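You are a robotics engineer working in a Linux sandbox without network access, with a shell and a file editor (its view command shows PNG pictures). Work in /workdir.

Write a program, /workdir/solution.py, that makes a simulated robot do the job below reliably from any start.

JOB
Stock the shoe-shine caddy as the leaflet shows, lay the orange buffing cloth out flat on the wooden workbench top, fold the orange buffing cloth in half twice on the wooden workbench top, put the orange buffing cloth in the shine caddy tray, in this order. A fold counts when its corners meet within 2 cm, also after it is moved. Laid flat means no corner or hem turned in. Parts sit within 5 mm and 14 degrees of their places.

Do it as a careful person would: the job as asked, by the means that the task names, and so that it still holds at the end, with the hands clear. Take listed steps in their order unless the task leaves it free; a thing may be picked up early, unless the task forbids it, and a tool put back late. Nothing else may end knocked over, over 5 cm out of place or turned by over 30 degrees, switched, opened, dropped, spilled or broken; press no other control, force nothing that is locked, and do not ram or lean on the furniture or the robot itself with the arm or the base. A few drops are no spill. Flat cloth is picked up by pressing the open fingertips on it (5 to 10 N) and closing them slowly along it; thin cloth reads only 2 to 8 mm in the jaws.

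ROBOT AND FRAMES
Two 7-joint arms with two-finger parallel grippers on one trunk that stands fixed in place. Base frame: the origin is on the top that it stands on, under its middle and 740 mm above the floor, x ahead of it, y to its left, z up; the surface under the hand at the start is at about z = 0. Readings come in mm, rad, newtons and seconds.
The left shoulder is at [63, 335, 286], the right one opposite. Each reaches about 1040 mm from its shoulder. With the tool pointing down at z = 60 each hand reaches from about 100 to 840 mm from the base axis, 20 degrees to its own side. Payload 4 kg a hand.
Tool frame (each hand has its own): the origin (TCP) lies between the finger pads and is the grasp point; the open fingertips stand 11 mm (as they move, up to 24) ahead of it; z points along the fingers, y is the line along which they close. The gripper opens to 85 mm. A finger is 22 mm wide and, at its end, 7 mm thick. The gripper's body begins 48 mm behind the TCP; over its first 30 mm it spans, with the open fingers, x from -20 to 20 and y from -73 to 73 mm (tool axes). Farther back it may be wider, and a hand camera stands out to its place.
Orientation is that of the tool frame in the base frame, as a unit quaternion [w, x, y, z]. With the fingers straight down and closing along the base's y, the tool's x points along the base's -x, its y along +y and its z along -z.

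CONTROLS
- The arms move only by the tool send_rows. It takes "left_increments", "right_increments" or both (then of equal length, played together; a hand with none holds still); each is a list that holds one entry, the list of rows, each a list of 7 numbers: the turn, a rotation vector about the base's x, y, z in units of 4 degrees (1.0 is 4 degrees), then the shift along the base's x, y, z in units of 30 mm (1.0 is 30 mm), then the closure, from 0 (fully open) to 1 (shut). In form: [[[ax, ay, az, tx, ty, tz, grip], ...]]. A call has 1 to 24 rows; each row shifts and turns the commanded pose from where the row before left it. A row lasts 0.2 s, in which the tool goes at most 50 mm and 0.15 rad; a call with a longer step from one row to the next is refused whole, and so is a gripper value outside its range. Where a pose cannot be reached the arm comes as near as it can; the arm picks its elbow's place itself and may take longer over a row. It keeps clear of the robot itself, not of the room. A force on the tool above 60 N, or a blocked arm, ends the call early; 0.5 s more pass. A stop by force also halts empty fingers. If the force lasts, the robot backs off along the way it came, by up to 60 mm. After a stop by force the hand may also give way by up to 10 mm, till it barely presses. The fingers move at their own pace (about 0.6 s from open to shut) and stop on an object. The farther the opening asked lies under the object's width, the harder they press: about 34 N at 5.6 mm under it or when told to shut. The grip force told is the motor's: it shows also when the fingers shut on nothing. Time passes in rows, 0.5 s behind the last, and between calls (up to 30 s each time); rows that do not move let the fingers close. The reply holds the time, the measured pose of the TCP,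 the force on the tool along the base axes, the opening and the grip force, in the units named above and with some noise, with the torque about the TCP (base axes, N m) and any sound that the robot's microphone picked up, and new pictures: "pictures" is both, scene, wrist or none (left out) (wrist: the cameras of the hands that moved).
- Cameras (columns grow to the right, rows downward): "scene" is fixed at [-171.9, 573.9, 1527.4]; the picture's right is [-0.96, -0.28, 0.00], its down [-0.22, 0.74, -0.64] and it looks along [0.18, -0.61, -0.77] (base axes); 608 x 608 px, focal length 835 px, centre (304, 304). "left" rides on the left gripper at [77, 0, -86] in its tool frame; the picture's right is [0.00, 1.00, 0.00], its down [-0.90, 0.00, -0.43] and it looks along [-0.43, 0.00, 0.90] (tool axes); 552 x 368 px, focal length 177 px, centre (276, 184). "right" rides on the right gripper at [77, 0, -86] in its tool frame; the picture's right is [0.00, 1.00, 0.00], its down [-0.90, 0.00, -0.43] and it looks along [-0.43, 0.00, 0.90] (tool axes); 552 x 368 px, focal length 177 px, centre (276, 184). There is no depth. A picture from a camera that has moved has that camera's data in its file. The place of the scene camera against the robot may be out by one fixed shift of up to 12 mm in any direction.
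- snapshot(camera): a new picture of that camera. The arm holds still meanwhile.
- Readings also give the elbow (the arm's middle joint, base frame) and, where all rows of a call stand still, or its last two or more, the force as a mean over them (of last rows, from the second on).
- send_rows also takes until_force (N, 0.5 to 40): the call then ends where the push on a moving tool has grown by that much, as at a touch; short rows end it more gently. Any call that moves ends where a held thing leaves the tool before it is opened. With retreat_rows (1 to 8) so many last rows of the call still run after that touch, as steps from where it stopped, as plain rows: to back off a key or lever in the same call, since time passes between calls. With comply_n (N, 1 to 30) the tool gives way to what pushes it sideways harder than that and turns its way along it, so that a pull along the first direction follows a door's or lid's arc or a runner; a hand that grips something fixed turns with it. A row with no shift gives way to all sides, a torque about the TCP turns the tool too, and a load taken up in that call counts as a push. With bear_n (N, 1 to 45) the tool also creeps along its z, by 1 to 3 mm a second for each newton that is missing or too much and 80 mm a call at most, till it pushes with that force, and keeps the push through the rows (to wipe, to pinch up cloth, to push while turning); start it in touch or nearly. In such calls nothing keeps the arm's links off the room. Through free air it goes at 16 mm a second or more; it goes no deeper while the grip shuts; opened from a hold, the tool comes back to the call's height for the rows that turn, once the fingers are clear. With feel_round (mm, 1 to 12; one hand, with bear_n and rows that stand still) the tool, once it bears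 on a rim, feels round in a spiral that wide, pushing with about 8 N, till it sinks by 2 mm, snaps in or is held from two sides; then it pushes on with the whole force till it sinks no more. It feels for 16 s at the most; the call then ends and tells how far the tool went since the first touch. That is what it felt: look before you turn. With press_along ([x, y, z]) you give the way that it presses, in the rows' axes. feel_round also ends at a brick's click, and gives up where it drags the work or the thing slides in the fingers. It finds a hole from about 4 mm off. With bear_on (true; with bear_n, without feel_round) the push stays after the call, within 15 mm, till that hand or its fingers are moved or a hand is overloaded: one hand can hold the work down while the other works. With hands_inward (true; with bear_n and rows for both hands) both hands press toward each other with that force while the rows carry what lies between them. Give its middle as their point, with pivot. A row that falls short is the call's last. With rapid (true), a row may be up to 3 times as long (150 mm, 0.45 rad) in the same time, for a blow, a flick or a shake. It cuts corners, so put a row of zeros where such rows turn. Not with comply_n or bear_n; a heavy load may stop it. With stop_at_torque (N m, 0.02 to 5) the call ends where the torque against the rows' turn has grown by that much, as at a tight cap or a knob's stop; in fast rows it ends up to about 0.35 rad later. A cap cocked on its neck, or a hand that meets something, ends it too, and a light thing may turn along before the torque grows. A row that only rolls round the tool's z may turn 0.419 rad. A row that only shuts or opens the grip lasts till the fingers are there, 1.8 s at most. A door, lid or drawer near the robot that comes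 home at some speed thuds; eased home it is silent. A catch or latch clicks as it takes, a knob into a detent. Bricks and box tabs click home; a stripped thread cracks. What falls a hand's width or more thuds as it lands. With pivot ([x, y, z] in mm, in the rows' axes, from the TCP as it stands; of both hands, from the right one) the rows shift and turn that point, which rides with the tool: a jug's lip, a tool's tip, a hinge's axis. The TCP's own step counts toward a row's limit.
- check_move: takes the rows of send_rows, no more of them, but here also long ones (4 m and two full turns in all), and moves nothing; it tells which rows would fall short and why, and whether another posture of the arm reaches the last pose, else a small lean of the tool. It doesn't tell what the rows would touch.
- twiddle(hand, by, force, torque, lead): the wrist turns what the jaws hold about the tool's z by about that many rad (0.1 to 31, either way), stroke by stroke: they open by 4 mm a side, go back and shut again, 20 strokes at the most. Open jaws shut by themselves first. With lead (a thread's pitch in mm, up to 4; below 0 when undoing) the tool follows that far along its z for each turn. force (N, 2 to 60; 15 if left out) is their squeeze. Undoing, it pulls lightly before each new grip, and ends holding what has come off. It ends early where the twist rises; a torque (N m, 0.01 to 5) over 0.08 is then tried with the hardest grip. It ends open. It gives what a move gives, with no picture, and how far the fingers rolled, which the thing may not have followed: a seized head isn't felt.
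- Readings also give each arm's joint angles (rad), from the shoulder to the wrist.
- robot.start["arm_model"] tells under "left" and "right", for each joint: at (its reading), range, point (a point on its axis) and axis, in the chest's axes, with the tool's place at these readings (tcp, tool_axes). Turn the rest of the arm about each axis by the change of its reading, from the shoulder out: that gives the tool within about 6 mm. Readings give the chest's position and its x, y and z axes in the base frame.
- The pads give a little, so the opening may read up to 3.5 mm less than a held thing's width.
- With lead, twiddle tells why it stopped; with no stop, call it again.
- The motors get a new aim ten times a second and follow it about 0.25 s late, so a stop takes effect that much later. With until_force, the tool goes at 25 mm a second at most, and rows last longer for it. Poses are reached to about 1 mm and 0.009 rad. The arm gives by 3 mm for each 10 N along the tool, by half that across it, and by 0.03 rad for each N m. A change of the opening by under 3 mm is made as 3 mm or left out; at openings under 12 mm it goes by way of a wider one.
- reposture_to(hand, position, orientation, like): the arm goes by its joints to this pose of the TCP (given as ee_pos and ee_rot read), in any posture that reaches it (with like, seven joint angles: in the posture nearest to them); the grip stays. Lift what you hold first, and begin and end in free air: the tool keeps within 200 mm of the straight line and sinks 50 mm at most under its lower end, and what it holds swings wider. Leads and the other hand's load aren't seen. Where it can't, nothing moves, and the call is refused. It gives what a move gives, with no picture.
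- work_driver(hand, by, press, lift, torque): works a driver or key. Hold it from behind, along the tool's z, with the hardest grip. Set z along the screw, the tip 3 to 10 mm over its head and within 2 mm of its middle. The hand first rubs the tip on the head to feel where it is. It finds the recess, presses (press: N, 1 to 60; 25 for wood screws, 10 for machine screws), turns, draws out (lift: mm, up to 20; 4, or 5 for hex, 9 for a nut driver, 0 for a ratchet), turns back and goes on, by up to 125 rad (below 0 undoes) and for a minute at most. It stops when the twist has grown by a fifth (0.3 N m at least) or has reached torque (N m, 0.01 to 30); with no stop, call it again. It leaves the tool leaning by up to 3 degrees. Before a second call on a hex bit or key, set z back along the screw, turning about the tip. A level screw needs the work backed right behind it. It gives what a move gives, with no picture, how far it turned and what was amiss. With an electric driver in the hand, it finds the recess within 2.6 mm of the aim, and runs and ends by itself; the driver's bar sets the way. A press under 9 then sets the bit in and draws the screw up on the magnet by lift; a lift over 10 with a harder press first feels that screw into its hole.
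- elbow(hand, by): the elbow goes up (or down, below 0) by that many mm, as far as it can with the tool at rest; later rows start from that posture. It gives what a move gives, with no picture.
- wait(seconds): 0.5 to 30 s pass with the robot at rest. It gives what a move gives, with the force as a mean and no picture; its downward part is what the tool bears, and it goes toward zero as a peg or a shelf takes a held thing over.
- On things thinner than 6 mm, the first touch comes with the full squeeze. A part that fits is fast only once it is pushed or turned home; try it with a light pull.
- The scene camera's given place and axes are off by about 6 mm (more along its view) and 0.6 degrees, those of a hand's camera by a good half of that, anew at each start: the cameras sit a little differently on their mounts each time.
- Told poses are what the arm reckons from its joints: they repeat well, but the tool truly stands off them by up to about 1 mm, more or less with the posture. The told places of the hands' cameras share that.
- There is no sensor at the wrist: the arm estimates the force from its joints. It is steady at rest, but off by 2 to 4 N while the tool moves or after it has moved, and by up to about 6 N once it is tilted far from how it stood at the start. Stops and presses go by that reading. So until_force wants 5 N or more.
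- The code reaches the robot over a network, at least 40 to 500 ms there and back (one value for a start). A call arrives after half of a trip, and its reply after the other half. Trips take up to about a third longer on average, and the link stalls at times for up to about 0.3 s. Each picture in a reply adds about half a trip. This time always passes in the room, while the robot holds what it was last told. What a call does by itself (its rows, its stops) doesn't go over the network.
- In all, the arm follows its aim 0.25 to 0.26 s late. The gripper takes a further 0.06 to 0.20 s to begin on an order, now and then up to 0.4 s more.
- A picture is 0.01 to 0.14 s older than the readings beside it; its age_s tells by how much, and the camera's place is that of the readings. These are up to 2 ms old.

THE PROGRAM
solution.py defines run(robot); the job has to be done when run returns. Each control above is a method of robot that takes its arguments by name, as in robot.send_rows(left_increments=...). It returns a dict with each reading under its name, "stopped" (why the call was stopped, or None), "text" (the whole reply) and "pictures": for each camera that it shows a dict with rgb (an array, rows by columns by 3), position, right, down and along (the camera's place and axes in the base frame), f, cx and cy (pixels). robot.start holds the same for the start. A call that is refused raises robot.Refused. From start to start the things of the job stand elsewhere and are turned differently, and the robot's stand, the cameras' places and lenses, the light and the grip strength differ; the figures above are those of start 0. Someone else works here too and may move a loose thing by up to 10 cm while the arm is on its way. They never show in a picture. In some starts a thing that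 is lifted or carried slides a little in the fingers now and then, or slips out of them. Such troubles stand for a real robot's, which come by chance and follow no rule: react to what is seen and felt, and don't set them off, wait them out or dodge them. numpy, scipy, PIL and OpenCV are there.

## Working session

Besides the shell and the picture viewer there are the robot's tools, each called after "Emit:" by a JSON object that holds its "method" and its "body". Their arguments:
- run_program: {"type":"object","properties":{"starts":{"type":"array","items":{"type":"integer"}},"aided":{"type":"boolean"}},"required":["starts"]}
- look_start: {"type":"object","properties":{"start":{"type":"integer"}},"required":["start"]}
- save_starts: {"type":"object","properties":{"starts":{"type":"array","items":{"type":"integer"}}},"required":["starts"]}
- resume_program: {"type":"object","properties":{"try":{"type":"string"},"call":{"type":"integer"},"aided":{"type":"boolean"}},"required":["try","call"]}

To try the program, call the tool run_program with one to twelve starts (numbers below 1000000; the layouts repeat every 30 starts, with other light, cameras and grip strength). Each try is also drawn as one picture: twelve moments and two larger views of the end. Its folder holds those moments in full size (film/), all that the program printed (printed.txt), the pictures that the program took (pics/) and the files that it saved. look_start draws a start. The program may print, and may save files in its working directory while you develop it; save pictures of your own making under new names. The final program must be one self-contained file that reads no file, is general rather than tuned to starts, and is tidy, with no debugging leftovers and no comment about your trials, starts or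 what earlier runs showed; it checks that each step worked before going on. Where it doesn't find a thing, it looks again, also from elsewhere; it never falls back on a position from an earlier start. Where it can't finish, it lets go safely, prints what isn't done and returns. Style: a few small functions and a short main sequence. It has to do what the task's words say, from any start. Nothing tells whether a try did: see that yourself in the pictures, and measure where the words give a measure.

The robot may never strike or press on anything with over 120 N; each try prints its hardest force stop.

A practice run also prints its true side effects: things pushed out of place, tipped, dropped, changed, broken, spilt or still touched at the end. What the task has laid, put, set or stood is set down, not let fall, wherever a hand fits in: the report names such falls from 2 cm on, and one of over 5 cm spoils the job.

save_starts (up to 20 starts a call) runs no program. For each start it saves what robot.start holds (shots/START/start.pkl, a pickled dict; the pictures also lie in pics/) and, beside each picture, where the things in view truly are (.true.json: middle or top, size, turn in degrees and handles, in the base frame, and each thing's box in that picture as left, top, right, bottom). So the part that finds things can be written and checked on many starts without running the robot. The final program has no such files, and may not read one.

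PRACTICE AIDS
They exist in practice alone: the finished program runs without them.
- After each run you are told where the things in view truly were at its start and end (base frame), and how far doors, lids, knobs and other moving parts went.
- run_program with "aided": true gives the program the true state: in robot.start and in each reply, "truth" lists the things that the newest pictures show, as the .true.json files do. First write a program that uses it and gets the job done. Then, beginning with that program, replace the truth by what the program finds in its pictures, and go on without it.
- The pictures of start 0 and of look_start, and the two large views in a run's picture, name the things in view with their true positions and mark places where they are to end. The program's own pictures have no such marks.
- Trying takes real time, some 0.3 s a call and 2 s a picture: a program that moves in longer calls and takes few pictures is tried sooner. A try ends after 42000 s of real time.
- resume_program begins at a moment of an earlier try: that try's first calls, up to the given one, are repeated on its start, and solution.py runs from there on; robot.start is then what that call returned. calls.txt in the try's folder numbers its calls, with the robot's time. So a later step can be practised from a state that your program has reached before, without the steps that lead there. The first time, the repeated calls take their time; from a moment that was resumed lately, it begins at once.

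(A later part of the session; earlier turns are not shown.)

```bash
cd /workdir; ls dev; wc -l dev/*.py
```

```text
base.py
e1.py
e2.py
e3.py
e4.py
e5.py
e6.py
e7.py
e8.py
e9.py
ex.sh
free.py
grid.py
kin.py
last.sh
lib.py
maps.py
mk.sh
mkc.sh
mks.sh
mock.py
mont.py
montage.py
mounts.pkl
old_p5.py
old_p5b.py
old_p5c.py
p0_head.py
p1_view.py
p2_arm.py
p3_find.py
p4_stock.py
p4b_leaflet.py
p5_cloth.py
rect.py
res.sh
s1.py
t_cal.py
t_col.py
t_find.py
t_held.py
t_leaf.py
t_m.py
t_m2.py
t_mask.py
t_mast.py
t_mock.py
t_plan.py
t_plan2.py
t_post.py
t_prof.py
t_rec.py
t_stock.py
tops.py
x_cloth.py
x_flat.py
x_fold.py
x_leaf.py
x_pin.py
x_res.py
x_run.py
x_s0.py
x_spy.py
x_stock.py
x_truth.py
   118 dev/base.py
    19 dev/e1.py
    14 dev/e2.py
    15 dev/e3.py
     6 dev/e4.py
    15 dev/e5.py
    62 dev/e6.py
    19 dev/e7.py
    16 dev/e8.py
     4 dev/e9.py
    29 dev/free.py
    10 dev/grid.py
    26 dev/kin.py
    22 dev/lib.py
    21 dev/maps.py
    38 dev/mock.py
    15 dev/mont.py
    19 dev/montage.py
   293 dev/old_p5.py
   276 dev/old_p5b.py
   467 dev/old_p5c.py
    17 dev/p0_head.py
   177 dev/p1_view.py
   237 dev/p2_arm.py
   328 dev/p3_find.py
   195 dev/p4_stock.py
    46 dev/p4b_leaflet.py
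   525 dev/p5_cloth.py
     9 dev/rect.py
    32 dev/s1.py
    33 dev/t_cal.py
    30 dev/t_col.py
    29 dev/t_find.py
    10 dev/t_held.py
    15 dev/t_leaf.py
     8 dev/t_m.py
    15 dev/t_m2.py
    12 dev/t_mask.py
    15 dev/t_mast.py
    22 dev/t_mock.py
    13 dev/t_plan.py
    16 dev/t_plan2.py
    11 dev/t_post.py
    25 dev/t_prof.py
    30 dev/t_rec.py
    20 dev/t_stock.py
    14 dev/tops.py
    78 dev/x_cloth.py
    56 dev/x_flat.py
   156 dev/x_fold.py
    14 dev/x_leaf.py
    21 dev/x_pin.py
    10 dev/x_res.py
    39 dev/x_run.py
     2 dev/x_s0.py
    44 dev/x_spy.py
    12 dev/x_stock.py
    65 dev/x_truth.py
  3885 total
```

```bash
cd /workdir; for s in 26 40 12 24 29; do echo "== $s"; ls runs/040_start$s; cat runs/040_start$s/log.txt | head -60; cat runs/040_start$s/printed.txt | tail -20; done
```

```text
== 26
calls.txt
data.pkl
film
film.png
log.txt
moves.txt
pics
printed.txt
solution.py
leaflet 61 seen (427, -253, -93.2) expected (429, -254, -93.5) true [430.0, -253.0, 133.0] -93.0 0
  ! 79.7 stopped in row 3 (right hand): the held thing left the tool; the commanded pose is now the measured one
leaflet 90 seen (-154, -632, 90.0) expected (473, -567, -91.1) true [438.0, -551.0, 133.0] -102.0 0
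leaflet 120 seen (-154, -628, 90.2) expected (473, -567, -91.1) true [438.0, -551.0, 133.0] -102.0 0
leaflet 150 seen (-153, -637, 90.2) expected (473, -567, -91.1) true [438.0, -551.0, 133.0] -102.0 0
leaflet 178 seen (-154, -629, 90.1) expected (473, -567, -91.1) true [438.0, -551.0, 133.0] -102.0 0
leaflet 206 seen (-154, -619, 90.3) expected (473, -567, -91.1) true [438.0, -551.0, 133.0] -102.0 0
n.py", line 1054, in run
    slide_leaflet(hands, bench, Frame(*bench.caddy.world([190, 350, 0])[:2], bench.caddy.yaw), 70)
    ~~~~~~~~~~~~~^^^^^^^^^^^^^^^^^^^^^^^^^^^^^^^^^^^^^^^^^^^^^^^^^^^^^^^^^^^^^^^^^^^^^^^^^^^^^^^^^
  File "solution.py", line 1000, in slide_leaflet
    raise Unfinished('the leaflet cannot be slid to its place')
<run_path>.Unfinished: the leaflet cannot be slid to its place

== 40
calls.txt
data.pkl
film
film.png
log.txt
moves.txt
pics
printed.txt
solution.py
leaflet 56 seen (500, -381, -104.8) expected (502, -382, -105.1) true [504.0, -382.0, 133.0] -105.0 0
leaflet 84 seen (482, -718, -94.4) expected (495, -725, -90.0) true [484.0, -719.0, 133.0] -94.0 0
leaflet 94 seen (480, -718, -94.4) expected (482, -718, -94.4) true [484.0, -719.0, 133.0] -94.0 0
leaflet 126 seen (505, -385, -104.0) expected (502, -382, -105.1) true [509.0, -386.0, 133.0] -104.0 0
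== 12
calls.txt
data.pkl
film
film.png
log.txt
moves.txt
pics
printed.txt
solution.py
leaflet 60 seen (438, -167, -45.1) expected (439, -164, -45.2) true [441.0, -165.0, 133.0] -46.0 0
  ! 77.6 stopped in row 3 (right hand): the held thing left the tool; the commanded pose is now the measured one
leaflet 90 seen (110, -680, 135.4) expected (509, -223, -45.1) true [477.0, -229.0, 133.0] -53.0 0
leaflet 119 seen (91, -663, 135.3) expected (509, -223, -45.1) true [477.0, -229.0, 133.0] -53.0 0
leaflet 148 seen (475, -229, -53.0) expected (509, -223, -45.1) true [477.0, -229.0, 133.0] -53.0 0
  ! 169.1 stopped in row 5 (right hand): the held thing left the tool; the commanded pose is now the measured one
leaflet 184 seen (193, -765, 135.7) expected (792, -445, -44.9) true [665.0, -455.0, 133.0] -46.0 0
leaflet 223 seen (661, -450, 133.7) expected (792, -445, -44.9) true [665.0, -455.0, 133.0] -46.0 0
  ! 237.2 stopped in row 3 (right hand): the held thing left the tool; the commanded pose is now the measured one
n.py", line 1054, in run
    slide_leaflet(hands, bench, Frame(*bench.caddy.world([190, 350, 0])[:2], bench.caddy.yaw), 70)
    ~~~~~~~~~~~~~^^^^^^^^^^^^^^^^^^^^^^^^^^^^^^^^^^^^^^^^^^^^^^^^^^^^^^^^^^^^^^^^^^^^^^^^^^^^^^^^^
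  File "solution.py", line 1000, in slide_leaflet
    raise Unfinished('the leaflet cannot be slid to its place')
<run_path>.Unfinished: the leaflet cannot be slid to its place

== 24
calls.txt
data.pkl
film
film.png
log.txt
moves.txt
pics
printed.txt
solution.py
leaflet 57 seen (468, -172, -47.1) expected (468, -169, -47.1) true [472.0, -170.0, 133.0] -47.0 0
  ! 77.0 stopped in row 4 (right hand): the held thing left the tool; the commanded pose is now the measured one
leaflet 89 seen (214, -786, 135.3) expected (791, -443, -44.9) true [687.0, -469.0, 133.0] -43.0 0
leaflet 126 seen (319, -888, 135.2) expected (791, -443, -44.9) true [687.0, -469.0, 133.0] -43.0 0
leaflet 164 seen (218, -789, 135.4) expected (791, -443, -44.9) true [687.0, -469.0, 133.0] -43.0 0
leaflet 200 seen (340, -909, 135.5) expected (791, -443, -44.9) true [687.0, -469.0, 133.0] -43.0 0
leaflet 241 seen (318, -887, 135.6) expected (791, -443, -44.9) true [687.0, -469.0, 133.0] -43.0 0
n.py", line 1054, in run
    slide_leaflet(hands, bench, Frame(*bench.caddy.world([190, 350, 0])[:2], bench.caddy.yaw), 70)
    ~~~~~~~~~~~~~^^^^^^^^^^^^^^^^^^^^^^^^^^^^^^^^^^^^^^^^^^^^^^^^^^^^^^^^^^^^^^^^^^^^^^^^^^^^^^^^^
  File "solution.py", line 1000, in slide_leaflet
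    raise Unfinished('the leaflet cannot be slid to its place')
<run_path>.Unfinished: the leaflet cannot be slid to its place

== 29
calls.txt
data.pkl
film
film.png
log.txt
moves.txt
pics
printed.txt
solution.py
leaflet 59 seen (516, -209, -59.8) expected (518, -207, -59.4) true [520.0, -208.0, 133.0] -60.0 0
  ! 76.9 the right wrist leant on something, up to 29 N
  ! 76.9 stopped in row 19 (right hand): the held thing left the tool; the commanded pose is now the measured one
  ! 78.0 stopped in row 3 (right hand): the held thing left the tool; the commanded pose is now the measured one
leaflet 92 seen (202, -771, 135.1) expected (793, -445, -45.0) true [629.0, -411.0, 133.0] -48.0 0
leaflet 131 seen (629, -410, 132.3) expected (793, -445, -45.0) true [629.0, -411.0, 133.0] -48.0 0
  ! 144.9 stopped in row 3 (right hand): the held thing left the tool; the commanded pose is now the measured one
  ! 206.6 right hand short: row 3 (row 3: joint 4 at its end (1 is at the shoulder); short by 2.0 mm and 0.07 rad)
.yaw), 70)
    ~~~~~~~~~~~~~^^^^^^^^^^^^^^^^^^^^^^^^^^^^^^^^^^^^^^^^^^^^^^^^^^^^^^^^^^^^^^^^^^^^^^^^^^^^^^^^^
  File "solution.py", line 987, in slide_leaflet
    look_for_leaflet(hand, bench, place)
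    ~~~~~~~~~~~~~~~~^^^^^^^^^^^^^^^^^^^^
  File "solution.py", line 969, in look_for_leaflet
    raise Unfinished('the leaflet is not to be seen')
<run_path>.Unfinished: the leaflet is not to be seen
```

```bash
cd /workdir; cat dev/p0_head.py dev/p1_view.py dev/p2_arm.py
```

```text
"""Stocks the shoe-shine caddy, then lays the buffing cloth flat, folds it twice and puts it in the tray.

Lengths are in mm and angles in rad, in the robot's base frame unless a name says otherwise.
"""
from itertools import combinations, product, takewhile

import cv2
import numpy as np
from scipy import ndimage
from scipy.spatial.transform import Rotation

UP = np.array([0.0, 0.0, 1.0])
EDGE_STRENGTH = 0.5
OPEN = 85.0
UPPER_ARM, FOREARM, HAND = 421.0, 314.0, 310.0


# ---------------------------------------------------------------- geometry and pictures

def unit(v):
    v = np.asarray(v, float)
    return v / np.maximum(np.linalg.norm(v, axis=-1, keepdims=True), 1e-9)


def dot(a, b):
    return (a * b).sum(-1)


def arccos(value):
    return np.arccos(np.clip(value, -1, 1))


def wrapped(angle):
    return (angle + np.pi) % (2 * np.pi) - np.pi


def times(lengths, vectors):
    return np.asarray(lengths, float)[..., None] * vectors


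def turn(rotvec):
    shape = np.shape(rotvec)
    return Rotation.from_rotvec(np.reshape(rotvec, (-1, 3))).as_matrix().reshape(shape + (3,))


def between(a, b):
    """The turn from axes a to axes b, as a rotation vector."""
    return Rotation.from_matrix(b @ a.T).as_rotvec()


def heading(angle):
    return np.stack([np.cos(angle), np.sin(angle), np.zeros(np.shape(angle))], -1)


def bearing(v):
    return np.arctan2(v[..., 1], v[..., 0])


def at_height(point, z):
    return np.array([point[0], point[1], z], float)


class Frame:
    """A place on the bench: an origin and a turn about the vertical."""

    def __init__(self, x, y, yaw):
        self.origin, self.yaw, self.axes = np.array([x, y, 0.0]), yaw, turn(UP * yaw)

    def world(self, local):
        return np.asarray(local, float) @ self.axes.T + self.origin

    def local(self, world):
        return (np.asarray(world, float) - self.origin) @ self.axes


class View:
    """A hand camera's picture. The mount is the camera's shift and turn against its told place."""

    def __init__(self, picture, pos, rot, gap, mount):
        self.picture, self.pos, self.rot, self.gap, self.f = picture, pos, rot, gap, picture['f']
        self.middle = np.array([picture['cx'], picture['cy']]) - 0.5
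        self.remount(mount)
        self.tones, self.edges = tones(picture['rgb']), edge_image(picture['rgb'])
        self.lines = cv2.GaussianBlur(cv2.morphologyEx(self.edges[..., 1], cv2.MORPH_TOPHAT, np.ones((7, 7))), (0, 0), 0.5)
        self.free = np.zeros(self.tones.shape[:2], np.float32)
        self.free[3:int(self.project(pos + rot @ [23, 0, -48])[1]), 3:-3] = 1
        finger = [(x * half, gap / 2 + y, z) for x in (-1, 1) for half, ys, z in
                  ((12, (-1, 9), tip_ahead(gap) + 1), (14, (-2, 18), tip_ahead(gap) - 36), (20, (-15, 40), -50)) for y in ys]
        for side in (-1, 1):
            corners = self.project(pos + np.multiply(finger, [1, side, 1]) @ rot.T)
            cv2.fillConvexPoly(self.free, cv2.convexHull(corners.round().astype(np.int32)), 0)

    def remount(self, mount):
        told = np.array([self.picture[name] for name in ('right', 'down', 'along')], float)
        self.axes, self.eye = turn(mount[3:]) @ told, self.picture['position'] + mount[:3] @ told

    def project(self, points):
        d = (np.asarray(points, float) - self.eye) @ self.axes.T
        return self.middle + self.f * d[..., :2] / np.maximum(d[..., 2:], 1.0)

    def at(self, image, points):
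        return sample(image, self.project(points))

    def sees(self, points):
        return self.at(self.free, points) > 0.9

    def drawn(self, edges, shown=True):
        """The pixels of edge points and of their neighbours along the edge, and which of them can be seen."""
        return self.project(np.stack([edges[:, 0], edges[:, 0] + edges[:, 1]], 1)), self.sees(edges[:, 0]) & shown


def sample(image, pixels):
    """The image's values at the pixels (any array of column, row pairs); zero outside it."""
    flat = np.asarray(pixels, np.float32).reshape(-1, 2)
    padded = np.resize(flat, (len(flat) // 1024 + 1, 1024, 2))
    values = cv2.remap(image, padded, None, cv2.INTER_LINEAR)
    return values.reshape(-1, *image.shape[2:])[:len(flat)].reshape(pixels.shape[:-1] + image.shape[2:])


def line(a, b, count):
    """Points along a straight edge, each with its direction."""
    a, b = np.array(a, float), np.array(b, float)
    share = (np.arange(count)[:, None] + 0.5) / count
    return np.stack([a + share * (b - a), np.tile(unit(b - a), (count, 1))], 1)


def circle(centre, radius, count):
    """Points round a level circle, each with its direction."""
    angle = np.arange(count) * 2 * np.pi / count
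    out = np.stack([np.cos(angle), np.sin(angle), 0 * angle], 1)
    return np.stack([centre + radius * out, np.cross(UP, out)], 1)


def placed(edges, axes, origin):
    moved = edges @ axes.T
    moved[:, 0] += origin
    return moved


def nearest_edges(image, pixels, normals, reach):
    """How far along each normal the clearest edge lies (in a grey image: the clearest line), and how strong it is."""
    steps = np.arange(-reach - 1, reach + 1.01, 0.5)
    along = normals[:, ::-1] * [1, -1]
    lines = pixels[:, None] + steps[:, None] * normals[:, None]
    profile = sum(sample(image, lines + side * along[:, None]) for side in (-1, 0, 1)) / 3
    slope = profile[:, 1:-1] if image.ndim == 2 else np.linalg.norm(profile[:, 2:] - profile[:, :-2], axis=-1)
    peak = (slope[:, 1:-1] >= slope[:, :-2]) & (slope[:, 1:-1] >= slope[:, 2:])
    merit = slope[:, 1:-1] * peak * np.exp(-0.7 * (steps[2:-2] / reach) ** 2)
    rows, best = np.arange(len(pixels)), merit.argmax(1) + 1
    before, top, after = slope[rows, best - 1], slope[rows, best], slope[rows, best + 1]
    shift = np.clip(0.25 * (before - after) / np.minimum(before - 2 * top + after, -1e-6), -0.5, 0.5)
    return steps[best + 1] + shift, top * (merit.max(1) > 0)


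def fit_edges(outline, guess, spread, images, reaches):
    """Moves a model till its outline lies on the edges in the images.

    outline(x) gives the model as drawn in each image. Returns x and the share of the outline that is borne out.
    """
    guess, spread = np.array(guess, float), np.array(spread, float)
    x = guess.copy()
    for reach in reaches:
        drawn = outline(x)
        normals = [unit(ends[:, 1] - ends[:, 0])[:, ::-1] * [1, -1] for ends, _ in drawn]
        found = [nearest_edges(image, ends[:, 0], normal, reach)
                 for image, (ends, _), normal in zip(images, drawn, normals)]
        offset, strength = np.concatenate(found, axis=1)
        seen, normals = np.concatenate([seen for _, seen in drawn]), np.concatenate(normals)

        def across(state):
            return (np.concatenate([ends[:, 0] for ends, _ in outline(state)]) * normals).sum(1)

        now = across(x)
        slopes = np.stack([(across(x + 0.01 * step) - now) / 0.01 for step in np.diag(spread)], 1)
        trust, step = seen * np.clip(strength / EDGE_STRENGTH, 0, 1) ** 2, np.zeros(len(x))
        for _ in range(5):
            weight = trust / (1 + ((offset - slopes @ step) / (0.25 * reach)) ** 2)
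            step = np.linalg.solve(slopes.T @ (slopes * weight[:, None]) + 4 * np.eye(len(x)),
                                   slopes.T @ (weight * offset) - 4 * (x - guess) / spread)
        x = x + step * spread
    agreed = trust * np.exp(-(offset - slopes @ step) ** 2)
    return x, agreed.sum() / max(seen.sum(), 1)


def edge_image(rgb):
    """A smoothed picture in which edges in the shade count nearly as much as those in the light."""
    return cv2.GaussianBlur(np.sqrt(rgb.astype(np.float32) + 10), (0, 0), 0.6)



def tones(rgb):
    """How red, how yellow, how light and how rosy each pixel is."""
    red, green, blue = cv2.split(np.log(cv2.GaussianBlur(rgb.astype(np.float32), (0, 0), 0.6) + 6))
    return np.dstack([red - green, green - blue, red, red - 1.6 * green + 0.6 * blue])


# ---------------------------------------------------------------- arms

HOVER = 310.0
RESTS = {'left': (60, 15, 430, 0.6), 'right': (290, -480, 390, 2.5)}
LEANS = np.r_[[0 * UP], 0.22 * heading(np.arange(6) * np.pi / 3), 0.46 * heading((np.arange(8) + 0.5) * np.pi / 4)]


class Unfinished(Exception):
    """A step of the job could not be done."""


def pointing(yaw, pitch=0.0):
    """Tool axes with the fingers down and the camera behind them as seen along yaw.

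    A pitch above zero swings the fingers away from the camera's side.
    """
    return turn(times(yaw, UP)) @ turn(times(pitch, [0, -1, 0])) @ np.diag([-1.0, 1.0, -1.0])


def tip_ahead(gap):
    """How far the fingertips stand ahead of the TCP."""
    return 24 - 13 * (gap / OPEN) ** 2.4


def hand_balls(gap):
    """Balls (x, y, z, radius in the tool frame) that fill the hand."""
    finger = [(x, 3.5, z, 3.7) for x in (-7.5, 7.5) for z in (-3.7, -15)]
    finger += [(0, 7, -33, 12), (0, 13, -50, 15), (0, 11, -73, 20)]
    fingers = [(x, side * (gap / 2 + y), tip_ahead(gap) + z, r) for x, y, z, r in finger for side in (-1, 1)]
    body = [(0, 0, -88, 40), (0, 0, -130, 43), (0, 0, -190, 48), (0, 0, -250, 48), (0, 0, -HAND, 56), (50, 0, -105, 18),
            (86, 0, -102, 26), (52, 26, -165, 27), (52, -26, -165, 27), (-48, 0, -118, 20)]
    return np.array(fingers + body, float)


class Hand:
    """One arm, with its latest readings. Methods that take a pose also take arrays of poses."""

    def __init__(self, robot, side):
        model = robot.start['arm_model'][side]
        self.robot, self.side, self.sense = robot, side, model['axis'][0][2]
        self.shoulder = robot.start['chest position'] + at_height(model['point'][0], 0)
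        self.mount, self.rest = np.zeros(6), (np.array(RESTS[side][:3], float), pointing(RESTS[side][3]))
        self.read(robot.start)
        self.opening = OPEN

    def read(self, reply):
        self.pos = np.array(reply[self.side + '_ee_pos'], float)
        self.rot = Rotation.from_quat(np.roll(reply[self.side + '_ee_rot'], -1)).as_matrix()
        self.gap, self.force = reply[self.side + '_finger_gap'], np.array(reply[self.side + '_contact_force'], float)

    def look(self):
        return View(self.robot.snapshot(camera=self.side)['pictures'][self.side], self.pos, self.rot, self.gap, self.mount)

    def posture(self, pos, rot):
        """The elbow, the joint angles and the room left to the arm's limits, with the elbow at its highest."""
        out = pos - HAND * rot[..., 2] - self.shoulder
        span, azimuth = np.linalg.norm(out, axis=-1), bearing(out)
        shoulder = arccos(out[..., 2] / span) - arccos((UPPER_ARM ** 2 + span ** 2 - FOREARM ** 2) / (2 * UPPER_ARM * span))
        upper = times(np.sin(shoulder), heading(azimuth)) + times(np.cos(shoulder), UP)
        fore, across = unit(out - UPPER_ARM * upper), heading(azimuth + np.pi / 2)
        hinge = np.cross(fore, rot[..., 2])
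        swivel = np.arctan2(dot(hinge, np.cross(across, fore)), dot(hinge, across))
        bend, twist = arccos(dot(fore, rot[..., 2])), np.arctan2(dot(hinge, rot[..., 0]), -dot(hinge, rot[..., 1]))
        inward, sideways = bend * np.cos(swivel), bend * np.sin(swivel)
        sideways = np.sign(sideways) * np.maximum(abs(sideways) - 0.3, 0)  # the elbow takes up a small sideways bend
        flip = np.where(-inward > abs(sideways), -1, 1)
        roll = np.arctan2(flip * sideways, flip * inward)
        twist = wrapped(twist + swivel - roll)
        angles = np.min([2.04 - bend, 3.05 - abs(twist), shoulder + 0.45], axis=0)
        joints = [azimuth, shoulder, 0 * span, arccos(dot(upper, fore)), roll, flip * bend, twist]
        return self.shoulder + UPPER_ARM * upper, np.stack(joints, -1), np.min([span - 243, 730 - span, 150 * angles], axis=0)

    def balls(self, pos, rot, gap):
        """The centres and the radii of balls that fill the hand and the arm."""
        hand, elbow, wrist = hand_balls(gap), self.posture(pos, rot)[0], pos - HAND * rot[..., 2]
        arm = [wrist + k / 4 * (elbow - wrist) for k in (1, 2, 3, 4)] + [elbow + k / 5 * (self.shoulder - elbow) for k in (1, 2, 3)]
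        centres = hand[:, :3] @ np.swapaxes(rot, -1, -2) + pos[..., None, :]
        return np.concatenate([centres, np.stack(arm, -2)], -2), np.r_[hand[:, 3], [56] * len(arm)]

    def room(self, pos, rot, gap, solids):
        """The least room that a pose leaves, to the arm's limits or to the solids."""
        return np.minimum(self.posture(pos, rot)[2], clearance(*self.balls(pos, rot, gap), solids))

    def eased(self, point, rot, solids, ahead=0.0, gap=OPEN):
        """The pose that puts the place so far ahead of the TCP on the point, leant to gain room; and that room."""
        rots = turn(LEANS) @ rot[..., None, :, :]
        room = self.room(point[..., None, :] - ahead * rots[..., 2], rots, gap, solids)
        best = (np.minimum(room, 25) - 20 * np.linalg.norm(LEANS, axis=1)).argmax(-1)[..., None]
        rot = np.take_along_axis(rots, best[..., None, None], -3)[..., 0, :, :]
        return point - ahead * rot[..., 2], rot, np.take_along_axis(room, best, -1)[..., 0]

    def at_rest(self):
        return Solid(self.rest[0] + 180 * UP, [85, 0, 205])

    def way(self, start, goal, shares):
        """Poses on the straight way; the turn about the vertical goes the way round that the wrist can follow."""
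        ends = []
        for pos, rot in (start, goal):
            lean = unit(np.cross(-UP, rot[:, 2])) * arccos(-rot[2, 2])
            about = np.pi + self.posture(pos, rot)[1][[0, 6]].sum()
            ends.append(np.r_[pos, lean, about + wrapped(bearing(-turn(-lean) @ rot[:, 0]) - about)])
        states = ends[0] + np.outer(shares, ends[1] - ends[0])
        return list(zip(states[:, :3], turn(states[:, 3:6]) @ pointing(states[:, 6])))


def rows_for(paths, openings):
    return {hand.side + '_increments': [[
        [*np.degrees(between(a[1], b[1])) / 4, *(b[0] - a[0]) / 30, float(np.clip(1 - opening / OPEN, 0, 1))]
        for a, b, opening in zip([(hand.pos, hand.rot)] + path, path, openings[hand])]] for hand, path in paths.items()}


def send(paths, openings, **options):
    """Plays one pose and one opening a row. Returns False if the hands did not get to the end."""
    hands = list(paths)
    for first in range(0, len(paths[hands[0]]), 24):
        part, opening = ({hand: rows[hand][first:first + 24] for hand in hands} for rows in (paths, openings))
        reply = hands[0].robot.send_rows(**rows_for(part, opening), **options)
        for hand in hands:
            hand.read(reply)
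            hand.opening = opening[hand][-1]
        if reply['stopped'] or any(np.linalg.norm(hand.pos - part[hand][-1][0]) > 12
                                   or np.linalg.norm(between(hand.rot, part[hand][-1][1])) > 0.09 for hand in hands):
            return False
    return True


def paths_through(goals, step, angle):
    paths = {hand: [(hand.pos, hand.rot)] for hand in goals[0]}
    for goal in goals:
        rows = 1
        for hand, path in paths.items():
            fine = hand.way(path[-1], goal[hand], np.linspace(0, 1, 11))
            rows = max(rows, np.linalg.norm(fine[-1][0] - fine[0][0]) / step,
                       10 * max(np.linalg.norm(between(a[1], b[1])) for a, b in zip(fine, fine[1:])) / angle)
        for hand, path in paths.items():
            path += hand.way(path[-1], goal[hand], np.linspace(0, 1, int(np.ceil(rows)) + 1)[1:])
    return {hand: path[1:] for hand, path in paths.items()}


def move(*goals, step=42, **options):
    """Takes the hands through the goals, each a dict of hand to pose. Returns whether they got there."""
    paths = paths_through(goals, step, 0.125)
    return send(paths, {hand: [hand.opening] * len(path) for hand, path in paths.items()}, **options)


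def can_move(*goals):
    paths = paths_through(goals, 1000, 1.5)
    robot = next(iter(paths)).robot
    try:
        reply = robot.check_move(**rows_for(paths, {hand: [hand.opening] * len(path) for hand, path in paths.items()}))
    except robot.Refused:
        return False
    return 'would fall short' not in reply['text']


def grip(hands, opening, rows=1, slides=(0, 0), **options):
    """Brings the fingers to an opening, while each hand slides so far along the line of its fingers."""
    shares = np.linspace(0, 1, rows + 1)[1:]
    return send({hand: [(hand.pos + share * slide * hand.rot[:, 1], hand.rot) for share in shares] for hand, slide in zip(hands, slides)},
                {hand: hand.opening + shares * (opening - hand.opening) for hand in hands}, **options)


def shift(hands, by, **options):
    return move({hand: (hand.pos + by, hand.rot) for hand in hands}, **options)


def swing(hand, pos, rot):
    """Goes to a pose high over the bench and takes up the posture with the elbow at its highest."""
    like = hand.posture(pos, rot)[1] * np.where(np.arange(7) % 2, 1, hand.sense)
    try:
        hand.read(hand.robot.reposture_to(hand=hand.side, position=pos.tolist(), like=like.tolist(),
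                                          orientation=np.roll(Rotation.from_matrix(rot).as_quat(), 1).tolist()))
    except hand.robot.Refused:
        return can_move({hand: (pos, rot)}) and move({hand: (pos, rot)})
    return np.linalg.norm(hand.pos - pos) < 6


def stand_by(hand):
    """Takes a hand out of the way, to its own side."""
    return np.linalg.norm(hand.pos - hand.rest[0]) < 20 or swing(hand, *hand.rest)


def poses_along(hand, poses):
    """The places and the axes of the tool at short steps along a way."""
    steps = [step for a, b in zip(poses, poses[1:]) for step in hand.way(a, b, np.linspace(0, 1, 13))]
    return tuple(np.array(values) for values in zip(*steps))


def travel(hand, pose, solids, high=False):
    """Takes a hand to a pose, over whatever stands between. By the high way the arm also takes up its best posture."""
    for up in () if high else (0, 60, 130):
        way = [(at_height(pos, max(hand.pos[2], pose[0][2]) + up), rot) for pos, rot in ((hand.pos, hand.rot), pose)]
        goals = [{hand: step} for step in way + [pose]]
        if hand.room(*poses_along(hand, way), hand.opening, solids).min() > 12 and can_move(*goals):
            return move(*goals)
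    over = [hand.eased(at_height(pos, max(pos[2], HOVER)), rot, solids)[:2] for pos, rot in ((hand.pos, hand.rot), pose)]
    return move({hand: over[0]}) and swing(hand, *over[1]) and move({hand: pose})


def look_from(hand, point, yaw, solids, high=False):
    hand.opening = OPEN
    travel(hand, hand.eased(point, pointing(yaw), solids)[:2], solids, high)
    return hand.look()


class Solid:
    """A box, or a cylinder about its own z whose half sizes are (radius, 0, half its length)."""

    def __init__(self, centre, half, axes=np.eye(3)):
        self.centre, self.half, self.axes = np.array(centre, float), np.array(half, float), axes

    def distance(self, points):
        x, y, z = np.abs(np.tensordot(self.axes, points - self.centre, (0, -1)))
        x, y = (np.hypot(x, y), 0 * y - 1e3) if self.half[1] == 0 else (x, y)
        x, y, z = x - self.half[0], y - self.half[1], z - self.half[2]
        outside = np.sqrt(np.maximum(x, 0) ** 2 + np.maximum(y, 0) ** 2 + np.maximum(z, 0) ** 2)
        return outside + np.minimum(np.maximum(np.maximum(x, y), z), 0)


def clearance(centres, radii, solids):
    return np.min([(solid.distance(centres) - radii).min(-1) for solid in solids], axis=0)


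def apart(a, b):
    """The room between two arms, each given by its balls."""
    (centres_a, radii_a), (centres_b, radii_b) = ((centres[..., radii > 10, :], radii[radii > 10]) for centres, radii in (a, b))
    distance = np.linalg.norm(centres_a[..., None, :] - centres_b[..., None, :, :], axis=-1)
    return (distance - radii_a[:, None] - radii_b).min((-1, -2))


def robot_solids(hands):
    """The mast between the arms, and the arms' pedestals."""
    mast = [Solid([0, 0, 48], [50, 0, 48]), Solid([-18, 0, 106], [88, 30, 16]),
            Solid([-106, 0, 500], [20, 0, 410], turn([0, -0.265, 0]))]
    return mast + [Solid(at_height(hand.shoulder, 170), [48, 0, 170]) for hand in hands]
```

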